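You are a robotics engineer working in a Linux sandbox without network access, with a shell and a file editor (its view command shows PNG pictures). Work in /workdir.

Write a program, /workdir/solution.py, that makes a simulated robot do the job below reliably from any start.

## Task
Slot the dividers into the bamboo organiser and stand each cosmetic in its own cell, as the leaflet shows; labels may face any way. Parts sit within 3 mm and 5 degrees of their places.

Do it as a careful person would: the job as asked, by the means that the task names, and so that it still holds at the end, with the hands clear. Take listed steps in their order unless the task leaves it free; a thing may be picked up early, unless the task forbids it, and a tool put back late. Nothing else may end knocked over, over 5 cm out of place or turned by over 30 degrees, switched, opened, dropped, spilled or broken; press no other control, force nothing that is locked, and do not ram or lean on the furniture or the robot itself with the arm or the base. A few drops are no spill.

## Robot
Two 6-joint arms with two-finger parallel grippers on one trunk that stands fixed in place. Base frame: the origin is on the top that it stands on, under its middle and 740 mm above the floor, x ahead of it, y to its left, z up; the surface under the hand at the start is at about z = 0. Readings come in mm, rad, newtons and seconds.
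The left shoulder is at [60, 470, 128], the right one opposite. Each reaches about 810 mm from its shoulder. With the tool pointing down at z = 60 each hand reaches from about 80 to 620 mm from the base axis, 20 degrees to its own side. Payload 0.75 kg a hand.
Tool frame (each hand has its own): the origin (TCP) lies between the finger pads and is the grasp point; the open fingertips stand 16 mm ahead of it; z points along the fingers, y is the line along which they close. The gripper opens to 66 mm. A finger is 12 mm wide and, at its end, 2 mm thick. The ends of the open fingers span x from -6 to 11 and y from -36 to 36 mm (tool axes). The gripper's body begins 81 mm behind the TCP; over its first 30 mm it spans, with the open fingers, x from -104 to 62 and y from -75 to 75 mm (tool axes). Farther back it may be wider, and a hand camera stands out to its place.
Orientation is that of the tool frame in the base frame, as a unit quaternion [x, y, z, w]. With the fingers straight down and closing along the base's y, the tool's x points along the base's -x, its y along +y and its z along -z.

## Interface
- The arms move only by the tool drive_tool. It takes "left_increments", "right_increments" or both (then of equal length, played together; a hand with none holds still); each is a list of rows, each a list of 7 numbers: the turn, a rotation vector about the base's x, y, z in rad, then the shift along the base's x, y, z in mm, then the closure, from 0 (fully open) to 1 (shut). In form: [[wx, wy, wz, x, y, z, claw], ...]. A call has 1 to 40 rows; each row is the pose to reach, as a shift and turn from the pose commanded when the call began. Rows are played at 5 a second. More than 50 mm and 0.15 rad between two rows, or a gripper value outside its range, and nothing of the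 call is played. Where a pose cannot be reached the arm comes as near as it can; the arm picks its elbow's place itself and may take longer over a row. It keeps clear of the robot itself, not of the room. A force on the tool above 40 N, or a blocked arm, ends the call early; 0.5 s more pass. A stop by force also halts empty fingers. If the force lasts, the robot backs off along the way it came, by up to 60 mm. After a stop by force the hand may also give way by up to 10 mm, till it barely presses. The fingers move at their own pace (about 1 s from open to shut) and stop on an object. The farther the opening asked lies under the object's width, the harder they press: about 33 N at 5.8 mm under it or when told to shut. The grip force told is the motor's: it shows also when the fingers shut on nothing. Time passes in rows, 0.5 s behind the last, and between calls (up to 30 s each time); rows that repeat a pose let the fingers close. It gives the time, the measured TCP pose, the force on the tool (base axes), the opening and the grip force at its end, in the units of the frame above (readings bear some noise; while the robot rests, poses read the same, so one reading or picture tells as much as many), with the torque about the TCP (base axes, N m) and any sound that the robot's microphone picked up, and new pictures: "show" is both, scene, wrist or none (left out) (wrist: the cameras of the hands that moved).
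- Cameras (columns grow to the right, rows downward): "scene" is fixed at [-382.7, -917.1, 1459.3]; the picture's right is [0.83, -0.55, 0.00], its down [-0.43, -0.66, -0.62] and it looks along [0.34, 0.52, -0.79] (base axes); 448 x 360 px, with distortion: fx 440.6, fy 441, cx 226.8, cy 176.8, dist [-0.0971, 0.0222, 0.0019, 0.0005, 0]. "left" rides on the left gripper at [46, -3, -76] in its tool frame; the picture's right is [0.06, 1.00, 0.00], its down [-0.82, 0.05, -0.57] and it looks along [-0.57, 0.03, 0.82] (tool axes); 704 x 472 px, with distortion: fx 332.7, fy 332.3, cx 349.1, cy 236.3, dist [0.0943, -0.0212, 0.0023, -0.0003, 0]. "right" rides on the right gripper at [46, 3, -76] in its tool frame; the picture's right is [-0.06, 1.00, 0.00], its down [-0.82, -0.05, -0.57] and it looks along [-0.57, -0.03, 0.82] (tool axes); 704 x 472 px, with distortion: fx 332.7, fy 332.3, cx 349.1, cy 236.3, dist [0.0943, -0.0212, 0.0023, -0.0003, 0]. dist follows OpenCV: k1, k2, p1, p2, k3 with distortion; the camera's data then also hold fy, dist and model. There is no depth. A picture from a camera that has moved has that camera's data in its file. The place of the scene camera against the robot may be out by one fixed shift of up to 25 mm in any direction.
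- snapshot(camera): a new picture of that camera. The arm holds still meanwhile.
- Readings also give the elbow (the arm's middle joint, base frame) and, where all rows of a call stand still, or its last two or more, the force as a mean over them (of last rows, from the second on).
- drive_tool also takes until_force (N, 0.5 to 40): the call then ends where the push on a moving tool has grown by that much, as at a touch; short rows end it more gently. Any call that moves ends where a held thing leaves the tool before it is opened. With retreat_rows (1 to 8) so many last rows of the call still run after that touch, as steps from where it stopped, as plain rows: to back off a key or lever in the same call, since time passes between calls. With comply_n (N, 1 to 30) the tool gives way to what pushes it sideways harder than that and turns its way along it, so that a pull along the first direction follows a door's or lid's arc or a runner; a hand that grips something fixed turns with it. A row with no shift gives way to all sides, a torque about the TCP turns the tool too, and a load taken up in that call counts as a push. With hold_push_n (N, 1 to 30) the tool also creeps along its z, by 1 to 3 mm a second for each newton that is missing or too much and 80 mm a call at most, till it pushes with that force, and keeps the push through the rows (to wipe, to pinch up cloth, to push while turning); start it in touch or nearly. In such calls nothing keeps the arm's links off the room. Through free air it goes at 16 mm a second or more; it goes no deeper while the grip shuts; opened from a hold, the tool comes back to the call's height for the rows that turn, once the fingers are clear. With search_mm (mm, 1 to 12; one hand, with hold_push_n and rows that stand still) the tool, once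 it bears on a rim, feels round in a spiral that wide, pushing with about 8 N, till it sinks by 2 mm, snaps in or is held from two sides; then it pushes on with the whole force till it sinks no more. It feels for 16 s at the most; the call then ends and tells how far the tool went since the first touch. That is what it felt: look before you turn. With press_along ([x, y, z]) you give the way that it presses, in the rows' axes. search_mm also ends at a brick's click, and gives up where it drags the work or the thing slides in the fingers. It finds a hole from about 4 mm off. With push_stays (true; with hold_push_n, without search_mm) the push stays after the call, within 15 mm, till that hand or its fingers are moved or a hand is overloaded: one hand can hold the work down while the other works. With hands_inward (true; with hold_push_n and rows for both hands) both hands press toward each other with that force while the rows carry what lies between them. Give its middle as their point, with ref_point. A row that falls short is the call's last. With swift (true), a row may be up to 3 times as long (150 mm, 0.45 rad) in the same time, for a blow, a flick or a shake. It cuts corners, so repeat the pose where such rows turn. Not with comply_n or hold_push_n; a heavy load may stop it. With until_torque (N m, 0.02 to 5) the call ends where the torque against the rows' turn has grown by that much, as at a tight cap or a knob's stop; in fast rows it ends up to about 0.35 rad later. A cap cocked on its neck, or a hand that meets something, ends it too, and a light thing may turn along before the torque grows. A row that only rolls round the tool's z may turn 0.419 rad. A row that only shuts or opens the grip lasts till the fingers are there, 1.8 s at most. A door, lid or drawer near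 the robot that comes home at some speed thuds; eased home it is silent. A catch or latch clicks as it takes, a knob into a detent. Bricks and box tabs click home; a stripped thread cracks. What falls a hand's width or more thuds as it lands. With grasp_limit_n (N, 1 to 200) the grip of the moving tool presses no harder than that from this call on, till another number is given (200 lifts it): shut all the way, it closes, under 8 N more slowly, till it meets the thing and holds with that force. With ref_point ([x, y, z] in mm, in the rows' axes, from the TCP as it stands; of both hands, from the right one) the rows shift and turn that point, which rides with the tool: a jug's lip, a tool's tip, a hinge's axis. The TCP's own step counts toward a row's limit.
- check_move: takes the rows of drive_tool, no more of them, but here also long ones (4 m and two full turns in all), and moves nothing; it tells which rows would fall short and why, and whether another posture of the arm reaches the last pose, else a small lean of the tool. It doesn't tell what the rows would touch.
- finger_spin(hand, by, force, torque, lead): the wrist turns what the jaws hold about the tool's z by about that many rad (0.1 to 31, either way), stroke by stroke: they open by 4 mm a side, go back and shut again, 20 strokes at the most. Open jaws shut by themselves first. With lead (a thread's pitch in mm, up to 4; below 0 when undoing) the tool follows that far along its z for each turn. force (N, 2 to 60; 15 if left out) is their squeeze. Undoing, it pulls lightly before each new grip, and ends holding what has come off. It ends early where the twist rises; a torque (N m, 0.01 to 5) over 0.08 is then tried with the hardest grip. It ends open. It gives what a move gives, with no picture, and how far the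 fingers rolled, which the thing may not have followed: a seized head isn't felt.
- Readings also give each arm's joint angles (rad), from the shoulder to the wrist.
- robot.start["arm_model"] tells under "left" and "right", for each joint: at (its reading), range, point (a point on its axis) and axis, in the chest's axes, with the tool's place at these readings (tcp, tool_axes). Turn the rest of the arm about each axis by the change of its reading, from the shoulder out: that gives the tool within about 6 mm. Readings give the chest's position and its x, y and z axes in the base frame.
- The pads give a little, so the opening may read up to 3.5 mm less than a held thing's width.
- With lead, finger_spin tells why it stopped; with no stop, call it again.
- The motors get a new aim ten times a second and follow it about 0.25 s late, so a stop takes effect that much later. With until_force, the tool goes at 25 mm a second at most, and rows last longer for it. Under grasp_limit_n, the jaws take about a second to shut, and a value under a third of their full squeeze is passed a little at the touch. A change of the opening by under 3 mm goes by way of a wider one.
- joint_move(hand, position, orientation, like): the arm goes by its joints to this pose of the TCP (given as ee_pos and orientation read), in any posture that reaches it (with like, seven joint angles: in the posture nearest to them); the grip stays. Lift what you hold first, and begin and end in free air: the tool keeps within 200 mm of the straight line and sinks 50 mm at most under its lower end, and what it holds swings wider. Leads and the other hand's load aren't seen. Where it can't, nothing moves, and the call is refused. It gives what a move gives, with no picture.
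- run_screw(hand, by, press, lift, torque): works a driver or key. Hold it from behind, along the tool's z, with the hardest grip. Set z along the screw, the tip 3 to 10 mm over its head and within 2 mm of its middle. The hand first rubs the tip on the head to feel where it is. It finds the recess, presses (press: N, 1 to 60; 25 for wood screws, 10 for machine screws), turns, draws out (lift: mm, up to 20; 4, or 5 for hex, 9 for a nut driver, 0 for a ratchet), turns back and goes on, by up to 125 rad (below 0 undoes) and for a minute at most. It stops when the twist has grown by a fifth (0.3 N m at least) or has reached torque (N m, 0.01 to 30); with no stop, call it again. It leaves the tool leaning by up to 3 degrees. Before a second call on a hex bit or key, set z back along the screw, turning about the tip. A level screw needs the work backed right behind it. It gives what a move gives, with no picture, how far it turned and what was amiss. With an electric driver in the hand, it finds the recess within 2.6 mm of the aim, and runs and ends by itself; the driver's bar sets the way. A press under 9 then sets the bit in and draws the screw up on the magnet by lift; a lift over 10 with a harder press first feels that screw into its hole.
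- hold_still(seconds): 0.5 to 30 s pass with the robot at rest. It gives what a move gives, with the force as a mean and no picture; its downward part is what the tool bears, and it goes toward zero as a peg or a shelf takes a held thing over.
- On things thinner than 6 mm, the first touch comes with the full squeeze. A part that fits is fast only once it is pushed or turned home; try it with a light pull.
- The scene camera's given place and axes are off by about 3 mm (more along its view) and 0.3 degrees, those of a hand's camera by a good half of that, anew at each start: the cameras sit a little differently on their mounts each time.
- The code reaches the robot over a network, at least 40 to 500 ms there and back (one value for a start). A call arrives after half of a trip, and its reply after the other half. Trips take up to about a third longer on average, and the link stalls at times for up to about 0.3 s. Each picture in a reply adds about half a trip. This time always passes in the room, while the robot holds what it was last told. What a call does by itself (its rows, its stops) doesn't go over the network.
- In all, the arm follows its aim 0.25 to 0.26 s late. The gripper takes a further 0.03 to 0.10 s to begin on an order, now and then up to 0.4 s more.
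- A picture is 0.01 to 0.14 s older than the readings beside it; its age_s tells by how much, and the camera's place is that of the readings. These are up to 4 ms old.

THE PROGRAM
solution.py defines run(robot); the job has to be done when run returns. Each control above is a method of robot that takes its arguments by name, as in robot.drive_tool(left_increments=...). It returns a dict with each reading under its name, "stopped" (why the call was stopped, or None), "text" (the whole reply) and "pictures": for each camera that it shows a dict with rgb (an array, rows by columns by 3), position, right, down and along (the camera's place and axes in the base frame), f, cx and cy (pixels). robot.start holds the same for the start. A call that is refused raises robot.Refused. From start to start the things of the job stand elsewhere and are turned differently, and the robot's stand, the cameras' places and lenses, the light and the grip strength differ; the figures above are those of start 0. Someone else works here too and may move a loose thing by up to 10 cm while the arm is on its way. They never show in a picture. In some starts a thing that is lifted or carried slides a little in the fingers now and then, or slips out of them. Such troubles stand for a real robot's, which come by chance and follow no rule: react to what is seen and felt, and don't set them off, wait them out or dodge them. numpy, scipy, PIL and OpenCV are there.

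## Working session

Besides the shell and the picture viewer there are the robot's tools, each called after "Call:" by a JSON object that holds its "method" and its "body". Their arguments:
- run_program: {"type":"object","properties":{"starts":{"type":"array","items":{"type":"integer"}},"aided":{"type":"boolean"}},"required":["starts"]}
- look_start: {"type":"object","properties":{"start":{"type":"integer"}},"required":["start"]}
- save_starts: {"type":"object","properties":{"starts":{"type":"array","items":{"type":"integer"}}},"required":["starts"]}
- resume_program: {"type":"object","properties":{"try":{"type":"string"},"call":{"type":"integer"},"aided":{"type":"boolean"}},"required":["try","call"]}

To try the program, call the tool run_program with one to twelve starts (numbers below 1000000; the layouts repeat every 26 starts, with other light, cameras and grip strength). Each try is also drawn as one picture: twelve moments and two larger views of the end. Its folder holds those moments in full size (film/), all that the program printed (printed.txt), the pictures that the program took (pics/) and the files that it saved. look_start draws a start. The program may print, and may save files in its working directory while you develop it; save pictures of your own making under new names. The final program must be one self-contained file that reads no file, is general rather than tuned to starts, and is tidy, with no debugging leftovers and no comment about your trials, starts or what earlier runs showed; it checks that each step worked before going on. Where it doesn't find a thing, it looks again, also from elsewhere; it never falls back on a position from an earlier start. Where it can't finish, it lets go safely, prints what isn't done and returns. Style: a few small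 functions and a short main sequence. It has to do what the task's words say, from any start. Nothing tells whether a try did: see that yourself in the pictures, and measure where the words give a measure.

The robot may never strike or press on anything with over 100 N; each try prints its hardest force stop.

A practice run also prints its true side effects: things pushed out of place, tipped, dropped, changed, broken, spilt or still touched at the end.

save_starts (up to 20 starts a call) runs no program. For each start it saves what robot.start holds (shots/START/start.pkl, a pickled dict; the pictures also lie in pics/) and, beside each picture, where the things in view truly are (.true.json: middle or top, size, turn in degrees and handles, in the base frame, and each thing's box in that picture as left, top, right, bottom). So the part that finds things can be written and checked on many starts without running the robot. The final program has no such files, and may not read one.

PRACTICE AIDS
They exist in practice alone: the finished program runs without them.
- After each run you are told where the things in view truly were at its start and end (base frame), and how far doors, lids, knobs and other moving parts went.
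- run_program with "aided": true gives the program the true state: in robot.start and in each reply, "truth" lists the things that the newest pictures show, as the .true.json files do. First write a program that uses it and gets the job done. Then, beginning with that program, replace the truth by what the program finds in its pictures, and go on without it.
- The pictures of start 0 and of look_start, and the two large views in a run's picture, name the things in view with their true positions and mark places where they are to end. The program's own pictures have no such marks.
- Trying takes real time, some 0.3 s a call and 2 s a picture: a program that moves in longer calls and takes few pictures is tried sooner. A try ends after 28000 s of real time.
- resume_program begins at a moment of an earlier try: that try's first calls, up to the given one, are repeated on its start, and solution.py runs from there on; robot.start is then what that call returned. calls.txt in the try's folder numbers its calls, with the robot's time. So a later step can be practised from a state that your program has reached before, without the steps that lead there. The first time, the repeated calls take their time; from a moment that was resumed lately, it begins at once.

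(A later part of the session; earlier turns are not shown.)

Call:
{"method": "run_program", "body": {"starts": [100,101,102,103,104,105,106,107]}}

```text
start 100: the program ran to its end; ended at 639 s after 279 calls; force stops 0; side effects: none; picture: runs/021_start100/film.png
truly, at the start (base frame, mm): long divider middle [253.0, 313.0, 26.0], turned -90.0 degrees; long divider middle [307.0, 313.0, 26.0], turned -90.0 degrees; short divider middle [361.0, 313.0, 26.0], turned -90.0 degrees; short divider middle [415.0, 313.0, 26.0], turned -90.0 degrees; short divider middle [469.0, 313.0, 26.0], turned -90.0 degrees; primer bottle middle [527.0, -264.0, 50.0], turned 116.0 degrees; face mist middle [489.0, 46.0, 62.0], turned 39.0 degrees; lip gloss middle [397.0, -247.0, 57.0], turned -90.0 degrees; kabuki brush middle [287.0, -336.0, 46.0], turned 83.0 degrees; red lipstick middle [447.0, -4.0, 46.0], turned 18.0 degrees; pink lipstick middle [234.0, 75.0, 46.0], turned -143.0 degrees; orange lipstick middle [153.0, 105.0, 38.0], turned -179.0 degrees; blush stick middle [172.0, -345.0, 35.0], turned 83.0 degrees; blue nail varnish middle [338.0, -63.0, 45.0], turned -166.0 degrees; green nail varnish middle [71.0, -218.0, 37.0], turned 137.0 degrees; yellow nail varnish middle [327.0, -181.0, 45.0], turned 73.0 degrees
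truly, at the end (base frame, mm): long divider middle [367.0, 72.0, 34.0], turned -90.0 degrees; long divider middle [323.0, 72.0, 34.0], turned 90.0 degrees; short divider middle [346.0, 27.0, 34.0], turned -180.0 degrees; short divider middle [415.0, 313.0, 26.0], turned -90.0 degrees; short divider middle [345.0, 72.0, 34.0], turned 180.0 degrees; primer bottle middle [527.0, -264.0, 50.0], turned 116.0 degrees; face mist middle [489.0, 46.0, 62.0], turned 39.0 degrees; lip gloss middle [397.0, -247.0, 57.0], turned -90.0 degrees; kabuki brush middle [287.0, -336.0, 46.0], turned 83.0 degrees; red lipstick middle [447.0, -4.0, 46.0], turned 18.0 degrees; pink lipstick middle [234.0, 75.0, 46.0], turned -143.0 degrees; orange lipstick middle [153.0, 105.0, 38.0], turned -179.0 degrees; blush stick middle [172.0, -345.0, 35.0], turned 83.0 degrees; blue nail varnish middle [338.0, -63.0, 45.0], turned -166.0 degrees; green nail varnish middle [71.0, -218.0, 37.0], turned 137.0 degrees; yellow nail varnish middle [327.0, -181.0, 45.0], turned 73.0 degrees
dropped {'k': 4, 'frac': 0.13998511695013421, 'n': 4} [488. 312. 156.]
Trouble: dropped
 line 1524, in work
    while thing := next_thing(scene):
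                   ~~~~~~~~~~^^^^^^^
  File "solution.py", line 1643, in next_thing
    raise SystemError("recovered")
SystemError: recovered

calls 279 pics 71 cpu 37 real 1121

start 101: the program ran to its end; ended at 544 s after 248 calls; force stops 0; side effects: none; picture: runs/021_start101/film.png
truly, at the start (base frame, mm): long divider middle [203.0, 263.0, 26.0], turned -90.0 degrees; long divider middle [257.0, 263.0, 26.0], turned -90.0 degrees; short divider middle [311.0, 263.0, 26.0], turned -90.0 degrees; short divider middle [365.0, 263.0, 26.0], turned -90.0 degrees; short divider middle [419.0, 263.0, 26.0], turned -90.0 degrees; primer bottle middle [82.0, -354.0, 50.0], turned -105.0 degrees; face mist middle [254.0, -117.0, 62.0], turned -160.0 degrees; lip gloss middle [347.0, -297.0, 57.0], turned -90.0 degrees; red lipstick middle [150.0, -300.0, 38.0], turned -38.0 degrees; pink lipstick middle [124.0, -247.0, 11.0], turned 91.0 degrees; orange lipstick middle [208.0, -331.0, 46.0], turned -116.0 degrees; blush stick middle [90.0, -85.0, 35.0], turned -51.0 degrees; blue nail varnish middle [403.0, -290.0, 45.0], turned -150.0 degrees; green nail varnish middle [249.0, -168.0, 45.0], turned -12.0 degrees; yellow nail varnish middle [108.0, -60.0, 14.0], turned -96.0 degrees; pink t-shirt middle [384.0, -506.0, 41.0], its own corners (two of the hem, then the upper outer ends) [[465.0, -510.0, 6.0], [379.0, -529.0, 6.0], [363.0, -424.0, 15.0], [442.0, -565.0, 10.0]], the middle of its top edge [289.0, -453.0, 6.0], 16% lying open
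truly, at the end (base frame, mm): long divider middle [316.0, 25.0, 34.0], turned -90.0 degrees; long divider middle [271.0, 25.0, 34.0], turned -90.0 degrees; short divider middle [311.0, 263.0, 26.0], turned -90.0 degrees; short divider middle [293.0, -20.0, 34.0], turned -1.0 degrees; short divider middle [419.0, 263.0, 26.0], turned -90.0 degrees; primer bottle middle [82.0, -354.0, 50.0], turned -105.0 degrees; face mist middle [254.0, -117.0, 62.0], turned -160.0 degrees; lip gloss middle [347.0, -297.0, 57.0], turned -90.0 degrees; kabuki brush middle [380.0, -183.0, 54.0], turned 76.0 degrees; red lipstick middle [150.0, -300.0, 38.0], turned -38.0 degrees; pink lipstick middle [124.0, -247.0, 11.0], turned 91.0 degrees; orange lipstick middle [208.0, -331.0, 46.0], turned -117.0 degrees; blush stick middle [90.0, -85.0, 35.0], turned -51.0 degrees; blue nail varnish middle [403.0, -290.0, 45.0], turned -150.0 degrees; green nail varnish middle [249.0, -168.0, 45.0], turned -12.0 degrees; yellow nail varnish middle [108.0, -60.0, 14.0], turned -96.0 degrees
dropped {'k': 3, 'frac': 0.5139728380610386, 'n': 3} [371. 132. 257.]
Trouble: dropped
Trouble: the short divider cannot be set down there
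Trouble: the short divider cannot be set down there
Trouble: the short divider cannot be set down there
Trouble: the short divider cannot be set down there
Trouble: the short divider cannot be set down there
Trouble: the short divider cannot be set down there
Trouble: the short divider cannot be set down there
Trouble: the short divider cannot be set down there
Trouble: the short divider cannot be set down there
Trouble: the right arm has no free way
 line 1524, in work
    while thing := next_thing(scene):
                   ~~~~~~~~~~^^^^^^^
  File "solution.py", line 1643, in next_thing
    raise SystemError("recovered")
SystemError: recovered

calls 248 pics 73 cpu 39 real 969

start 102: the program ran to its end; ended at 1100 s after 512 calls; force stops 1, the hardest at 42 N; side effects: none; picture: runs/021_start102/film.png
truly, at the start (base frame, mm): long divider middle [253.0, 263.0, 26.0], turned -90.0 degrees; long divider middle [307.0, 263.0, 26.0], turned -90.0 degrees; short divider middle [361.0, 263.0, 26.0], turned -90.0 degrees; short divider middle [415.0, 263.0, 26.0], turned -90.0 degrees; short divider middle [469.0, 263.0, 26.0], turned -90.0 degrees; primer bottle middle [432.0, -378.0, 50.0], turned -24.0 degrees; face mist middle [501.0, -6.0, 62.0], turned 10.0 degrees; lip gloss middle [397.0, -297.0, 57.0], turned -90.0 degrees; kabuki brush middle [472.0, -95.0, 54.0], turned 171.0 degrees; red lipstick middle [472.0, -316.0, 46.0], turned 20.0 degrees; pink lipstick middle [296.0, -114.0, 46.0], turned 151.0 degrees; orange lipstick middle [268.0, -298.0, 46.0], turned -54.0 degrees; blush stick middle [147.0, -354.0, 35.0], turned 101.0 degrees; blue nail varnish middle [442.0, -265.0, 45.0], turned -174.0 degrees; green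 nail varnish middle [201.0, 57.0, 37.0], turned 168.0 degrees; yellow nail varnish middle [298.0, -208.0, 45.0], turned -179.0 degrees
truly, at the end (base frame, mm): long divider middle [367.0, 43.0, 34.0], turned -86.0 degrees; long divider middle [287.0, 85.0, 50.0], turned 83.0 degrees; short divider middle [348.0, -2.0, 37.0], turned 4.0 degrees; short divider middle [307.0, 54.0, 18.0], turned -87.0 degrees; short divider middle [329.0, 82.0, 63.0], turned 7.0 degrees; primer bottle middle [432.0, -378.0, 50.0], turned -24.0 degrees; face mist middle [502.0, -6.0, 62.0], turned 10.0 degrees; lip gloss middle [398.0, -297.0, 57.0], turned -90.0 degrees; kabuki brush middle [473.0, -95.0, 54.0], turned 171.0 degrees; red lipstick middle [473.0, -316.0, 46.0], turned 20.0 degrees; orange lipstick middle [269.0, -298.0, 46.0], turned -54.0 degrees; blush stick middle [147.0, -354.0, 35.0], turned 101.0 degrees; blue nail varnish middle [443.0, -265.0, 45.0], turned -174.0 degrees; green nail varnish middle [206.0, 55.0, 37.0], turned 169.0 degrees; yellow nail varnish middle [299.0, -208.0, 45.0], turned -179.0 degrees; pink t-shirt middle [434.0, -506.0, 41.0], its own corners (two of the hem, then the upper outer ends) [[515.0, -510.0, 6.0], [429.0, -529.0, 6.0], [413.0, -424.0, 15.0], [492.0, -565.0, 10.0]], the middle of its top edge [339.0, -453.0, 6.0], 16% lying open
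dropped {'k': 4, 'frac': 0.6493326278851133, 'n': 4} [365.  71. 245.]
Trouble: dropped
Trouble: the short divider cannot be set down there
Trouble: the short divider cannot be set down there
Trouble: the short divider cannot be set down there
Trouble: the short divider cannot be set down there
Trouble: the short divider cannot be set down there
Trouble: the short divider cannot be set down there
Trouble: the short divider cannot be set down there
Trouble: the short divider cannot be set down there
Trouble: the short divider cannot be set down there
Trouble: the left arm stopped short (stopped in row 25 (left hand): the force on the tool passed its limit at 42 N (the readings are from after the stop); the commanded pose is now the measured one)
Not done: short divider, short divider, primer, face mist, lip gloss, kabuki brush, red lipstick, pink lipstick, orange lipstick, blush stick, blue nail varnish, green nail varnish, yellow nail varnish.
calls 512 pics 135 cpu 93 real 2003

start 103: the program ran to its end; ended at 550 s after 238 calls; force stops 0; side effects: none; picture: runs/021_start103/film.png
truly, at the start (base frame, mm): long divider middle [203.0, 313.0, 26.0], turned -90.0 degrees; long divider middle [257.0, 313.0, 26.0], turned -90.0 degrees; short divider middle [311.0, 313.0, 26.0], turned -90.0 degrees; short divider middle [365.0, 313.0, 26.0], turned -90.0 degrees; short divider middle [419.0, 313.0, 26.0], turned -90.0 degrees; primer bottle middle [453.0, 45.0, 58.0], turned -72.0 degrees; face mist middle [208.0, -293.0, 62.0], turned 179.0 degrees; lip gloss middle [347.0, -247.0, 57.0], turned -90.0 degrees; kabuki brush middle [151.0, 81.0, 46.0], turned -21.0 degrees; red lipstick middle [445.0, -70.0, 46.0], turned -67.0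 degrees; pink lipstick middle [443.0, -263.0, 46.0], turned -91.0 degrees; orange lipstick middle [230.0, -186.0, 46.0], turned 171.0 degrees; blush stick middle [435.0, -134.0, 43.0], turned 163.0 degrees; blue nail varnish middle [351.0, -330.0, 37.0], turned -31.0 degrees; green nail varnish middle [59.0, 106.0, 37.0], turned 41.0 degrees; yellow nail varnish middle [110.0, 19.0, 37.0], turned -174.0 degrees
truly, at the end (base frame, mm): long divider middle [315.0, 67.0, 34.0], turned -89.0 degrees; long divider middle [271.0, 67.0, 34.0], turned 90.0 degrees; short divider middle [311.0, 313.0, 26.0], turned -90.0 degrees; short divider middle [365.0, 313.0, 26.0], turned -90.0 degrees; short divider middle [419.0, 313.0, 26.0], turned -90.0 degrees; primer bottle middle [453.0, 45.0, 58.0], turned -72.0 degrees; face mist middle [208.0, -293.0, 62.0], turned 179.0 degrees; lip gloss middle [347.0, -247.0, 57.0], turned -90.0 degrees; kabuki brush middle [151.0, 81.0, 46.0], turned -21.0 degrees; red lipstick middle [445.0, -70.0, 46.0], turned -67.0 degrees; pink lipstick middle [443.0, -263.0, 46.0], turned -91.0 degrees; orange lipstick middle [230.0, -186.0, 46.0], turned 171.0 degrees; blush stick middle [435.0, -134.0, 43.0], turned 164.0 degrees; blue nail varnish middle [351.0, -330.0, 37.0], turned -31.0 degrees; green nail varnish middle [59.0, 106.0, 37.0], turned 41.0 degrees; yellow nail varnish middle [110.0, 19.0, 37.0], turned -174.0 degrees
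dropped {'k': 2, 'frac': 0.8996967435038983, 'n': 2} [277.  90. 141.]
Trouble: dropped
Trouble: there is no way to move the long divider
 line 1524, in work
    while thing := next_thing(scene):
                   ~~~~~~~~~~^^^^^^^
  File "solution.py", line 1643, in next_thing
    raise SystemError("recovered")
SystemError: recovered

calls 238 pics 80 cpu 42 real 950

start 104: the program ran to its end; ended at 649 s after 285 calls; force stops 0; side effects: none; picture: runs/021_start104/film.png
truly, at the start (base frame, mm): long divider middle [203.0, 263.0, 26.0], turned -90.0 degrees; long divider middle [257.0, 263.0, 26.0], turned -90.0 degrees; short divider middle [311.0, 263.0, 26.0], turned -90.0 degrees; short divider middle [365.0, 263.0, 26.0], turned -90.0 degrees; short divider middle [419.0, 263.0, 26.0], turned -90.0 degrees; primer bottle middle [329.0, -229.0, 58.0], turned 86.0 degrees; face mist middle [216.0, -402.0, 54.0], turned 23.0 degrees; lip gloss middle [347.0, -297.0, 57.0], turned -90.0 degrees; kabuki brush middle [116.0, -39.0, 46.0], turned -19.0 degrees; red lipstick middle [108.0, -104.0, 38.0], turned 119.0 degrees; pink lipstick middle [157.0, 74.0, 38.0], turned 67.0 degrees; orange lipstick middle [188.0, 123.0, 46.0], turned -39.0 degrees; blush stick middle [247.0, -174.0, 43.0], turned -34.0 degrees; blue nail varnish middle [97.0, -261.0, 14.0], turned -93.0 degrees; green nail varnish middle [432.0, -302.0, 45.0], turned 120.0 degrees; yellow nail varnish middle [333.0, -151.0, 45.0], turned 14.0 degrees
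truly, at the end (base frame, mm): long divider middle [316.0, 18.0, 34.0], turned -90.0 degrees; long divider middle [272.0, 18.0, 34.0], turned -90.0 degrees; short divider middle [294.0, 19.0, 34.0], turned 0.0 degrees; short divider middle [295.0, -3.0, 52.0], turned 0.0 degrees; short divider middle [419.0, 263.0, 26.0], turned -90.0 degrees; primer bottle middle [329.0, -229.0, 58.0], turned 86.0 degrees; face mist middle [216.0, -402.0, 54.0], turned 23.0 degrees; lip gloss middle [347.0, -297.0, 57.0], turned -90.0 degrees; kabuki brush middle [116.0, -39.0, 46.0], turned -19.0 degrees; red lipstick middle [108.0, -104.0, 38.0], turned 119.0 degrees; pink lipstick middle [157.0, 74.0, 38.0], turned 67.0 degrees; orange lipstick middle [188.0, 123.0, 46.0], turned -39.0 degrees; blush stick middle [247.0, -174.0, 43.0], turned -34.0 degrees; blue nail varnish middle [97.0, -261.0, 14.0], turned -93.0 degrees; green nail varnish middle [432.0, -302.0, 45.0], turned 120.0 degrees; yellow nail varnish middle [333.0, -151.0, 45.0], turned 14.0 degrees
dropped {'k': 3, 'frac': 0.7488542736058662, 'n': 3} [296.   4. 204.]
Trouble: dropped
Trouble: there is no way to move the short divider
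 line 1524, in work
    while thing := next_thing(scene):
                   ~~~~~~~~~~^^^^^^^
  File "solution.py", line 1643, in next_thing
    raise SystemError("recovered")
SystemError: recovered

calls 285 pics 88 cpu 50 real 1123

start 105: the program ran to its end; ended at 380 s after 154 calls; force stops 0; side effects: none; picture: runs/021_start105/film.png
truly, at the start (base frame, mm): long divider middle [253.0, 263.0, 26.0], turned -90.0 degrees; long divider middle [307.0, 263.0, 26.0], turned -90.0 degrees; short divider middle [361.0, 263.0, 26.0], turned -90.0 degrees; short divider middle [415.0, 263.0, 26.0], turned -90.0 degrees; short divider middle [469.0, 263.0, 26.0], turned -90.0 degrees; primer bottle middle [152.0, -273.0, 50.0], turned -135.0 degrees; face mist middle [226.0, -32.0, 62.0], turned -153.0 degrees; lip gloss middle [397.0, -297.0, 57.0], turned -90.0 degrees; kabuki brush middle [498.0, 35.0, 54.0], turned -153.0 degrees; red lipstick middle [509.0, -296.0, 46.0], turned 127.0 degrees; pink lipstick middle [283.0, -387.0, 11.0], turned 179.0 degrees; orange lipstick middle [464.0, -119.0, 46.0], turned -99.0 degrees; blush stick middle [478.0, -45.0, 43.0], turned -177.0 degrees; blue nail varnish middle [224.0, -94.0, 45.0], turned 77.0 degrees; yellow nail varnish middle [163.0, -211.0, 37.0], turned -141.0 degrees; pink t-shirt middle [434.0, -506.0, 41.0], its own corners (two of the hem, then the upper outer ends) [[515.0, -510.0, 6.0], [429.0, -529.0, 6.0], [413.0, -424.0, 15.0], [492.0, -565.0, 10.0]], the middle of its top edge [339.0, -453.0, 6.0], 16% lying open
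truly, at the end (base frame, mm): long divider middle [367.0, 17.0, 34.0], turned -90.0 degrees; long divider middle [323.0, 17.0, 34.0], turned -90.0 degrees; short divider middle [344.0, -27.0, 34.0], turned 0.0 degrees; short divider middle [415.0, 263.0, 26.0], turned -90.0 degrees; short divider middle [469.0, 263.0, 26.0], turned -90.0 degrees; primer bottle middle [152.0, -273.0, 50.0], turned -135.0 degrees; face mist middle [226.0, -32.0, 62.0], turned -153.0 degrees; lip gloss middle [397.0, -297.0, 57.0], turned -90.0 degrees; kabuki brush middle [498.0, 35.0, 54.0], turned -153.0 degrees; red lipstick middle [509.0, -296.0, 46.0], turned 126.0 degrees; pink lipstick middle [283.0, -387.0, 11.0], turned 179.0 degrees; orange lipstick middle [464.0, -119.0, 46.0], turned -99.0 degrees; blush stick middle [478.0, -45.0, 43.0], turned -177.0 degrees; blue nail varnish middle [224.0, -94.0, 45.0], turned 77.0 degrees; yellow nail varnish middle [163.0, -211.0, 37.0], turned -141.0 degrees; bamboo organiser middle [344.0, 18.0, 28.0], turned -90.0 degrees
dropped {'k': 2, 'frac': 1.0, 'n': 2} [316.  46. 100.]
Trouble: dropped
 line 1524, in work
    while thing := next_thing(scene):
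                   ~~~~~~~~~~^^^^^^^
  File "solution.py", line 1643, in next_thing
    raise SystemError("recovered")
SystemError: recovered

calls 154 pics 47 cpu 20 real 668

start 106: the program ran to its end; ended at 540 s after 215 calls; force stops 0; side effects: none; picture: runs/021_start106/film.png
truly, at the start (base frame, mm): long divider middle [253.0, 263.0, 26.0], turned -90.0 degrees; long divider middle [307.0, 263.0, 26.0], turned -90.0 degrees; short divider middle [361.0, 263.0, 26.0], turned -90.0 degrees; short divider middle [415.0, 263.0, 26.0], turned -90.0 degrees; short divider middle [469.0, 263.0, 26.0], turned -90.0 degrees; primer bottle middle [481.0, -141.0, 58.0], turned 111.0 degrees; face mist middle [458.0, 34.0, 62.0], turned -39.0 degrees; lip gloss middle [397.0, -297.0, 57.0], turned -90.0 degrees; kabuki brush middle [446.0, -379.0, 40.0], turned 51.0 degrees; red lipstick middle [190.0, 104.0, 38.0], turned -163.0 degrees; pink lipstick middle [301.0, -234.0, 46.0], turned 45.0 degrees; orange lipstick middle [457.0, -78.0, 46.0], turned -179.0 degrees; blush stick middle [168.0, -113.0, 35.0], turned -57.0 degrees; blue nail varnish middle [347.0, -112.0, 45.0], turned -114.0 degrees; green nail varnish middle [234.0, -392.0, 37.0], turned -47.0 degrees; yellow nail varnish middle [359.0, -258.0, 45.0], turned -88.0 degrees
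truly, at the end (base frame, mm): long divider middle [366.0, 21.0, 34.0], turned 90.0 degrees; long divider middle [323.0, 21.0, 34.0], turned -90.0 degrees; short divider middle [361.0, 263.0, 26.0], turned -90.0 degrees; short divider middle [415.0, 263.0, 26.0], turned -90.0 degrees; short divider middle [469.0, 263.0, 26.0], turned -90.0 degrees; primer bottle middle [481.0, -141.0, 58.0], turned 111.0 degrees; face mist middle [458.0, 34.0, 62.0], turned -39.0 degrees; lip gloss middle [397.0, -297.0, 57.0], turned -90.0 degrees; kabuki brush middle [446.0, -379.0, 40.0], turned 51.0 degrees; red lipstick middle [190.0, 104.0, 38.0], turned -163.0 degrees; pink lipstick middle [301.0, -234.0, 46.0], turned 45.0 degrees; orange lipstick middle [457.0, -78.0, 46.0], turned -179.0 degrees; blush stick middle [168.0, -113.0, 35.0], turned -57.0 degrees; blue nail varnish middle [347.0, -112.0, 45.0], turned -114.0 degrees; green nail varnish middle [234.0, -392.0, 37.0], turned -47.0 degrees; yellow nail varnish middle [359.0, -258.0, 45.0], turned -88.0 degrees
dropped {'k': 2, 'frac': 1.0, 'n': 2} [331.  39.  99.]
Trouble: dropped
 line 1524, in work
    while thing := next_thing(scene):
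                   ~~~~~~~~~~^^^^^^^
  File "solution.py", line 1643, in next_thing
    raise SystemError("recovered")
SystemError: recovered

calls 215 pics 73 cpu 69 real 944

start 107: the program ran to its end; ended at 564 s after 233 calls; force stops 0; side effects: none; picture: runs/021_start107/film.png
truly, at the start (base frame, mm): long divider middle [253.0, 313.0, 26.0], turned -90.0 degrees; long divider middle [307.0, 313.0, 26.0], turned -90.0 degrees; short divider middle [361.0, 313.0, 26.0], turned -90.0 degrees; short divider middle [415.0, 313.0, 26.0], turned -90.0 degrees; short divider middle [469.0, 313.0, 26.0], turned -90.0 degrees; primer bottle middle [465.0, 116.0, 58.0], turned -138.0 degrees; face mist middle [221.0, -313.0, 54.0], turned -44.0 degrees; lip gloss middle [397.0, -247.0, 57.0], turned -90.0 degrees; kabuki brush middle [479.0, -313.0, 46.0], turned 121.0 degrees; red lipstick middle [117.0, -218.0, 38.0], turned -98.0 degrees; pink lipstick middle [412.0, -314.0, 38.0], turned -87.0 degrees; orange lipstick middle [400.0, -186.0, 46.0], turned 49.0 degrees; blush stick middle [430.0, -96.0, 43.0], turned -34.0 degrees; blue nail varnish middle [268.0, -192.0, 45.0], turned -5.0 degrees; green nail varnish middle [125.0, -156.0, 37.0], turned -68.0 degrees; yellow nail varnish middle [494.0, -29.0, 45.0], turned 45.0 degrees
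truly, at the end (base frame, mm): long divider middle [363.0, 68.0, 34.0], turned 89.0 degrees; long divider middle [319.0, 69.0, 34.0], turned -91.0 degrees; short divider middle [340.0, 24.0, 34.0], turned -1.0 degrees; short divider middle [340.0, 68.0, 34.0], turned -1.0 degrees; short divider middle [468.0, 313.0, 26.0], turned -90.0 degrees; primer bottle middle [464.0, 116.0, 58.0], turned -138.0 degrees; face mist middle [221.0, -313.0, 54.0], turned -44.0 degrees; lip gloss middle [397.0, -247.0, 57.0], turned -90.0 degrees; kabuki brush middle [479.0, -313.0, 46.0], turned 121.0 degrees; red lipstick middle [117.0, -218.0, 38.0], turned -98.0 degrees; pink lipstick middle [412.0, -314.0, 38.0], turned -87.0 degrees; orange lipstick middle [400.0, -186.0, 46.0], turned 49.0 degrees; blush stick middle [429.0, -96.0, 43.0], turned -34.0 degrees; blue nail varnish middle [268.0, -192.0, 45.0], turned -5.0 degrees; green nail varnish middle [125.0, -156.0, 37.0], turned -68.0 degrees; yellow nail varnish middle [493.0, -29.0, 45.0], turned 45.0 degrees
dropped {'k': 4, 'frac': 0.1617883248774011, 'n': 4} [421. 315. 164.]
Trouble: dropped
 line 1524, in work
    while thing := next_thing(scene):
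                   ~~~~~~~~~~^^^^^^^
  File "solution.py", line 1643, in next_thing
    raise SystemError("recovered")
SystemError: recovered

calls 233 pics 72 cpu 41 real 1002
```

```bash
cd /workdir; for r in 100 101 102 103 104 105 106 107; do echo == $r; sed -n '/DROPPED/,$p' runs/021_start$r/notes.txt | grep -E "DROPPED|fallen|MOVE|TROUBLE|gripped|BLOCKED|PLACED|gone|in hand" | grep -v "cannot be set" | cut -c1-190 | head -24; done
```

```text
== 100
[177] DROPPED {'k': 4, 'frac': 0.13998511695013421, 'n': 4} [487.66 312.09 155.92]
[177] TROUBLE dropped
[218] gone ['short divider', 'short divider']
[218] fallen short divider [0.69 0.66 0.7  0.68 0.71 0.69] [0.64] [  0.02   1.    -0.     0.26  -0.     0.97   0.97  -0.02  -0.26 530.49 309.34   7.47]
[218] fallen short divider [0.51 0.68 0.71 0.68 0.72 0.69] [0.64] [  0.01   1.    -0.     0.26  -0.     0.97   0.97  -0.01  -0.26 530.49 309.37   7.45]
[218] MOVE short divider [('left', 36), ('right', 4)] 24.04 [513.11 309.61  12.14] [353.96  71.73  16.  ] [105.01  15.01  15.  ]
[224] gripped short divider 35.10 36 [-0.13 -0.75 -0.02  1.6   0.13 -3.  ] [ 5.6 -0.7  1. ]
[230] in hand short divider [0.57 0.71] 0.51 35 [-0.84 -4.98 -0.42  1.03  0.2   0.02] 34.90
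[233] gripped short divider 3.10 4 [ 0.07 -0.19  0.15  0.67 -0.16 -0.47] [1.  1.2 1.1]
[241] in hand short divider [0.69] 0.69 2 [ 0.11 -0.27  0.31  0.5  -0.06  0.83] 3.10
[269] in hand short divider [0.64] 0.60 56 [-0.02 -0.75  0.04 -0.14 -0.07  1.13] 3.10
[279] PLACED short divider True [ 0.    0.1  -0.    0.01  0.64 -0.52]
== 101
[106] DROPPED {'k': 3, 'frac': 0.5139728380610386, 'n': 3} [371.18 131.78 256.54]
[106] TROUBLE dropped
[146] gone ['short divider']
[146] fallen short divider [0.77 0.84 0.76 0.84 0.75 0.82] [0.75] [  0.51   0.86  -0.     0.    -0.01  -1.    -0.86   0.51  -0.   449.96 205.9   10.32]
[146] MOVE short divider [('left', 36), ('right', 4)] 27.65 [465.49 196.79  10.39] [295.03 -16.06  16.  ] [90.21  0.34  0.  ]
[153] gripped short divider 34.90 36 [-0.28 -0.19  0.21  1.13 -0.2  -3.93] [-3.6  4.   0. ]
[155] TROUBLE the right arm has no free way
[195] gone ['short divider']
[195] fallen short divider [0.52 0.48 0.76 0.68 0.76 0.69] [0.67] [  0.98  -0.19   0.09  -0.09  -0.     1.    -0.19  -0.98  -0.02 246.16   9.16  52.32]
[195] MOVE short divider [('right', 36), ('left', 4)] 26.91 [249.55  26.83  52.62] [294.98 -15.98  16.  ] [90.98  5.05  0.  ]
[201] gripped short divider 34.90 36 [-0.3   0.06 -0.03  0.49 -0.33 -7.53] [ 0.1  2.3 -0.5]
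[208] in hand short divider [0.9  0.77] 0.83 1 [-0.3  -0.1  -0.22  0.81  0.06 -1.41] 34.90
[216] gripped short divider 3.10 4 [ 0.27 -0.18 -0.21 -0.36 -0.37 -1.16] [ 1.8 -1.7  0.1]
[224] in hand short divider [0.58] 0.55 92 [ 0.07 -0.6  -0.34 -0.73 -0.17  0.21] 3.10
[239] in hand short divider [0.53] 0.53 105 [-0.05 -0.6  -0.18 -0.12 -0.06 -0.44] 3.10
[248] PLACED short divider True [-0.01  0.66 -0.   -0.01  0.69 -0.64]
== 102
[220] DROPPED {'k': 4, 'frac': 0.6493326278851133, 'n': 4} [365.39  71.29 245.11]
[220] TROUBLE dropped
[261] gone ['short divider']
[261] fallen short divider [0.39 0.39 0.37 0.35 0.36 0.33] [0.25] [  0.04   1.     0.07   0.87  -0.    -0.49  -0.48   0.08  -0.87 267.69 -13.81  48.4 ]
[286] fallen short divider [0.45 0.42 0.52 0.49 0.44 0.46] [0.37] [  0.     1.    -0.    -0.97   0.     0.25   0.25  -0.     0.97 464.95 260.11  25.9 ]
[286] MOVE short divider [('left', 4)] 34.39 [469.34 260.18   8.  ] [342.93  64.24  16.  ] [0. 0. 0.]
[291] gripped short divider 3.10 4 [ 0.01 -0.14  0.04  0.35 -0.46 -1.55] [ 5.3 -3.   0.5]
[297] in hand short divider [0.58] 0.58 92 [ 0.1  -0.08  0.02 -0.73 -0.08 -0.9 ] 3.10
[316] in hand short divider [0.69] 0.62 5 [-0.07 -3.97 -0.09  0.46 -0.06  0.07] 3.10
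[316] BLOCKED
[319] in hand short divider [0.69] 0.61 27 [ 0.06 -0.64 -0.17  0.46 -0.22  0.31] 3.10
[343] in hand short divider [0.7] 0.63 3 [-0.03 -7.82 -0.04 -0.28 -0.01 -0.88] 3.10
[343] BLOCKED
[346] in hand short divider [0.64] 0.60 35 [ 0.   -0.99 -0.02  0.04  0.01 -0.61] 3.10
[369] in hand short divider [0.72] 0.64 3 [-0.1  -4.98  0.07 -0.48  0.05 -0.04] 3.10
[369] BLOCKED
[372] in hand short divider [0.7] 0.70 2 [-0.08  0.07  0.15  0.24  0.03 -0.45] 3.10
[392] in hand short divider [0.65] 0.35 35 [ -0.07 -19.01   0.03  -0.71  -0.08  -2.08] 3.10
[392] BLOCKED
[395] in hand short divider [0.67] 0.67 7 [-0.16 -0.64  0.2  -0.34  0.03 -0.61] 3.10
[411] in hand short divider [0.52] 0.45 105 [ -0.05 -11.78   0.02  -2.46  -0.02   2.06] 3.10
[411] BLOCKED
[414] in hand short divider [0.66] 0.60 18 [-0.12 -4.07  0.07  2.02 -0.04 -2.84] 3.10
[442] in hand short divider [0.46] 0.36 105 [  0.06 -18.02  -0.05   4.12  -0.04   7.91] 3.10
== 103
[76] DROPPED {'k': 2, 'frac': 0.8996967435038983, 'n': 2} [277.19  90.41 140.64]
[76] TROUBLE dropped
[117] gone ['long divider']
[117] fallen long divider [0.6  0.65 0.69 0.81 0.7  0.8 ] [0.68] [  0.03   0.98  -0.2    0.01  -0.2   -0.98  -1.     0.02  -0.01 261.94  62.58  35.42]
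[117] TROUBLE there is no way to move the long divider
[153] gone ['short divider']
[153] fallen short divider [0.48 0.47 0.49 0.48 0.5  0.51] [0.49] [ -0.01   1.    -0.05   0.97   0.    -0.23  -0.22  -0.06  -0.97 419.07 314.41  25.32]
[178] fallen short divider [0.63 0.59 0.63 0.58 0.64 0.59] [0.49] [ -0.     1.    -0.    -1.    -0.    -0.01  -0.01   0.     1.   419.37 314.2   25.77]
[178] MOVE long divider [('left', 36), ('right', 4)] 22.33 [279.92  62.14  35.62] [273.42  69.25  16.  ] [90.7   3.71  0.  ]
[187] gripped long divider 35.00 36 [-0.31 -0.22  0.04  0.49 -1.22 -5.61] [ 1.4 -4.9  1.9]
[193] in hand long divider [0.75 0.87] 0.81 1 [-0.97  1.82 -0.19  0.27 -0.13  3.21] 35.00
[196] gripped long divider 3.10 4 [-0.03 -0.24  0.01  1.06 -0.11  0.41] [1.2 0.2 0.2]
[205] in hand long divider [0.76] 0.76 1 [ 0.15 -0.44 -0.03  0.53 -0.06 -0.83] 3.10
[216] in hand long divider [0.68] 0.65 7 [-0.12 -3.54  0.26  0.96  0.02  0.01] 3.10
[216] BLOCKED
[219] in hand long divider [0.78] 0.78 1 [ 0.05  0.12 -0.12 -0.9  -0.11 -0.16] 3.10
[231] in hand long divider [0.69] 0.69 2 [-0.1  -0.34  0.02  0.56  0.04 -0.09] 3.10
[238] PLACED long divider True [ 0.18  0.    0.    0.8   0.01 -0.98]
== 104
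[108] DROPPED {'k': 3, 'frac': 0.7488542736058662, 'n': 3} [295.53   3.96 204.41]
[108] TROUBLE dropped
[148] gone ['short divider']
[148] fallen short divider [0.4  0.41 0.54 0.47 0.55 0.49] [0.45] [  0.     1.     0.    -0.95   0.     0.32   0.32  -0.     0.95 306.64 260.96  26.58]
[148] TROUBLE there is no way to move the short divider
[184] gone ['short divider']
[184] fallen short divider [0.41 0.39 0.39 0.41 0.38 0.38] [0.41] [ -0.     1.    -0.02   0.97  -0.    -0.22  -0.22  -0.02  -0.97 413.19 260.71  30.74]
[209] fallen short divider [0.42 0.41 0.44 0.45 0.43 0.45] [0.48] [ -0.     1.    -0.01   1.     0.    -0.09  -0.09  -0.01  -1.   415.04 260.93  30.9 ]
[209] MOVE short divider [('left', 4)] 34.39 [312.44 261.11   8.  ] [296.73  15.48  16.  ] [0. 0. 0.]
[214] gripped short divider 3.30 4 [ 0.08  0.06  0.02  0.24 -0.35 -0.89] [ 3.8 -3.4  0.6]
[220] in hand short divider [0.61] 0.58 76 [ 0.14  0.02 -0.01 -2.21 -0.22 -0.48] 3.30
[233] in hand short divider [0.56] 0.29 105 [ 0.03  0.31  0.04  2.64  0.   15.58] 3.30
[246] PLACED short divider True [0.   0.07 0.   0.01 0.55 3.63]
[246] MOVE short divider [('right', 4)] 32.96 [296.46  15.75  19.63] [296.45  15.2   16.  ] [0.07 0.07 0.  ]
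[253] gripped short divider 3.00 4 [ 0.38 -0.31 -0.15  1.42  0.79  2.39] [1.6 2.4 1.1]
[258] in hand short divider [0.73] 0.60 12 [-0.1  -0.2   0.29  1.01  0.21  4.03] 3.00
[275] in hand short divider [0.64] 0.64 35 [-0.03 -0.16  0.12 -0.39  0.08 -0.27] 3.00
[285] PLACED short divider True [ 0.    0.44 -0.   -0.   -0.06 -0.31]
== 105
[74] DROPPED {'k': 2, 'frac': 1.0, 'n': 2} [316.18  45.58 100.08]
[74] TROUBLE dropped
[114] gone ['long divider']
[114] fallen long divider [0.54 0.77 0.56 0.6  0.46 0.46] [0.51] [ -0.01   1.     0.    -1.    -0.01  -0.    -0.    -0.     1.   318.39  19.56  34.41]
[114] MOVE short divider [('left', 4)] 33.26 [354.91 264.85   8.  ] [340.44 -24.16  16.  ] [0. 0. 0.]
[120] gripped short divider 3.20 4 [ 0.05  0.35 -0.14 -0.75  0.01 -1.15] [ 2.3 -1.   0. ]
[126] in hand short divider [0.62] 0.60 56 [ 0.13 -0.04 -0.08 -0.09 -0.13  0.88] 3.20
[147] in hand short divider [0.62] 0.60 76 [ 0.15 -0.81  0.11 -0.9  -0.17  0.19] 3.20
[154] PLACED short divider True [-0.   -0.08 -0.   -0.   -0.41 -0.52]
== 106
[118] DROPPED {'k': 2, 'frac': 1.0, 'n': 2} [331.02  38.68  98.85]
[118] TROUBLE dropped
[159] gone ['long divider', 'kabuki brush']
[159] fallen long divider [0.51 0.67 0.42 0.48 0.41 0.48] [0.52] [  0.03   1.    -0.02  -1.     0.02  -0.01  -0.01   0.02   1.   327.23  16.12  36.23]
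[184] MOVE long divider [('left', 4)] 42.25 [327.36  15.67  18.24] [328.63  15.66  16.  ] [1.48 1.48 0.  ]
[189] gripped long divider 3.00 4 [-0.17 -0.08 -0.05 -0.08  0.1   0.79] [ 0.7 -1.4 -0.2]
[194] in hand long divider [0.74] 0.74 1 [ 0.04 -1.46  0.13  0.25 -0.09  1.54] 3.00
[208] in hand long divider [0.78] 0.78 1 [-0.08 -0.07  0.21  0.28 -0.06 -0.53] 3.00
[215] PLACED long divider True [ 0.17 -0.    0.    0.74 -0.01  0.11]
== 107
[135] DROPPED {'k': 4, 'frac': 0.1617883248774011, 'n': 4} [421.3  314.97 164.34]
[135] TROUBLE dropped
[176] gone ['short divider', 'short divider']
[176] fallen short divider [0.55 0.51 0.61 0.54 0.62 0.56] [0.26] [ -0.01   1.    -0.02  -0.97  -0.     0.25   0.25   0.02   0.97 416.21 310.35  38.32]
[176] fallen short divider [0.39 0.41 0.47 0.46 0.43 0.46] [0.3] [ -0.     1.    -0.06  -0.98   0.01   0.22   0.22   0.05   0.97 465.81 314.52  26.94]
[201] fallen short divider [0.58 0.52 0.57 0.58 0.57 0.54] [0.43] [ -0.     1.    -0.    -1.    -0.     0.06   0.06   0.     1.   468.65 314.46  25.7 ]
[201] MOVE short divider [('left', 4)] 33.83 [411.71 309.97  20.9 ] [345.27  70.18  16.  ] [14.53 14.53  0.  ]
[207] gripped short divider 3.30 4 [ 0.76 -1.17  0.09  2.15  0.49  0.04] [4.1 0.1 0.6]
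[213] in hand short divider [0.59] 0.56 92 [ 0.03 -3.36 -0.29  0.33 -0.12  4.23] 3.30
[227] in hand short divider [0.56] 0.56 102 [ 0.07  1.14 -0.06 -0.93 -0.06 -0.19] 3.30
[233] PLACED short divider True [ 0.    0.   -0.    0.    0.11 -1.2 ]
```

```bash
cd /workdir; ls; ls src dev; wc -l src/*.py; cat dev/build.py
```

```text
dev
pics
runs
shots
solution.py
src
start0
v
dev:
base_explore.py
body.pkl
body2.pkl
body3.pkl
build.py
calib.pkl
colours.pkl
cover.py
crop.py
drop.py
edge.py
edges.pkl
ends.py
fits.pkl
geo.py
kin.py
lib.py
m_div.py
m_obs.py
m_probe.py
m_survey.py
mont.py
p1.py
p2.py
p3.py
p4.py
p5.py
pics.py
plot.py
q1.py
q10.py
q11.py
q12.py
q13.py
q14.py
q15.py
q16.py
q17.py
q18.py
q19.py
q2.py
q3.py
q4.py
q5.py
q6.py
q7.py
q8.py
q9.py
reg.py
smoke.py
src_before_relay
sub.py
t1.py
t10.py
t11.py
t12.py
t13.py
t14.py
t15.py
t16.py
t17.py
t18.py
t19.py
t2.py
t20.py
t21.py
t22.py
t23.py
t24.py
t25.py
t3.py
t4.py
t5.py
t6.py
t7.py
t8.py
t9.py
u1.py
u10.py
u11.py
u2.py
u3.py
u4.py
u5.py
u6.py
u7.py
u8.py
u9.py
w1.py
w2.py
w3.py
w4.py
w5.py
world0.pkl
world1.pkl
world10.pkl
world11.pkl
world14.pkl
world15.pkl
world17.pkl
world19.pkl
world2.pkl
world20.pkl
world21.pkl
world23.pkl
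world4.pkl
world6.pkl
wrap.py
x1.py
x2.py
x3.py
x4.py
x5.py
x6.py
y1.py
y2.py
y3.py
y4.py
y5.py
y6.py
y7.py

src:
a_core.py
b_arm.py
c_vision.py
d_kit.py
e_things.py
f_colour.py
g_scene.py
h_plan.py
i_handle.py
z_main.py
   88 src/a_core.py
  140 src/b_arm.py
  138 src/c_vision.py
   70 src/d_kit.py
  139 src/e_things.py
  125 src/f_colour.py
  219 src/g_scene.py
  246 src/h_plan.py
  268 src/i_handle.py
   96 src/z_main.py
 1529 total
"""build.py [main file] [--final]: concatenate the modules into solution.py"""
import sys,glob,re
args=[a for a in sys.argv[1:] if a[0]!='-']
files=sorted(glob.glob('/workdir/src/[a-y]_*.py'))+[args[0] if args else '/workdir/src/z_main.py']
text='\n\n\n'.join(open(f).read().strip('\n') for f in files)+'\n'
if '--final' in sys.argv: text=re.sub(r'(?m)^ *note\(.*\n','',text)
else:
    res=[a[9:].split(':') for a in sys.argv if a.startswith('--resume=')]
    text+='RESUME = %r\n'%((res[0][0],int(res[0][1])) if res else None,)+open('/workdir/dev/wrap.py').read()
    for a in sys.argv:
        if a.startswith('--hook='): text+=open('/workdir/dev/%s.py'%a[7:]).read()
compile(text,'solution.py','exec'); open('/workdir/solution.py','w').write(text); print(len(text.splitlines()),'lines')
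```

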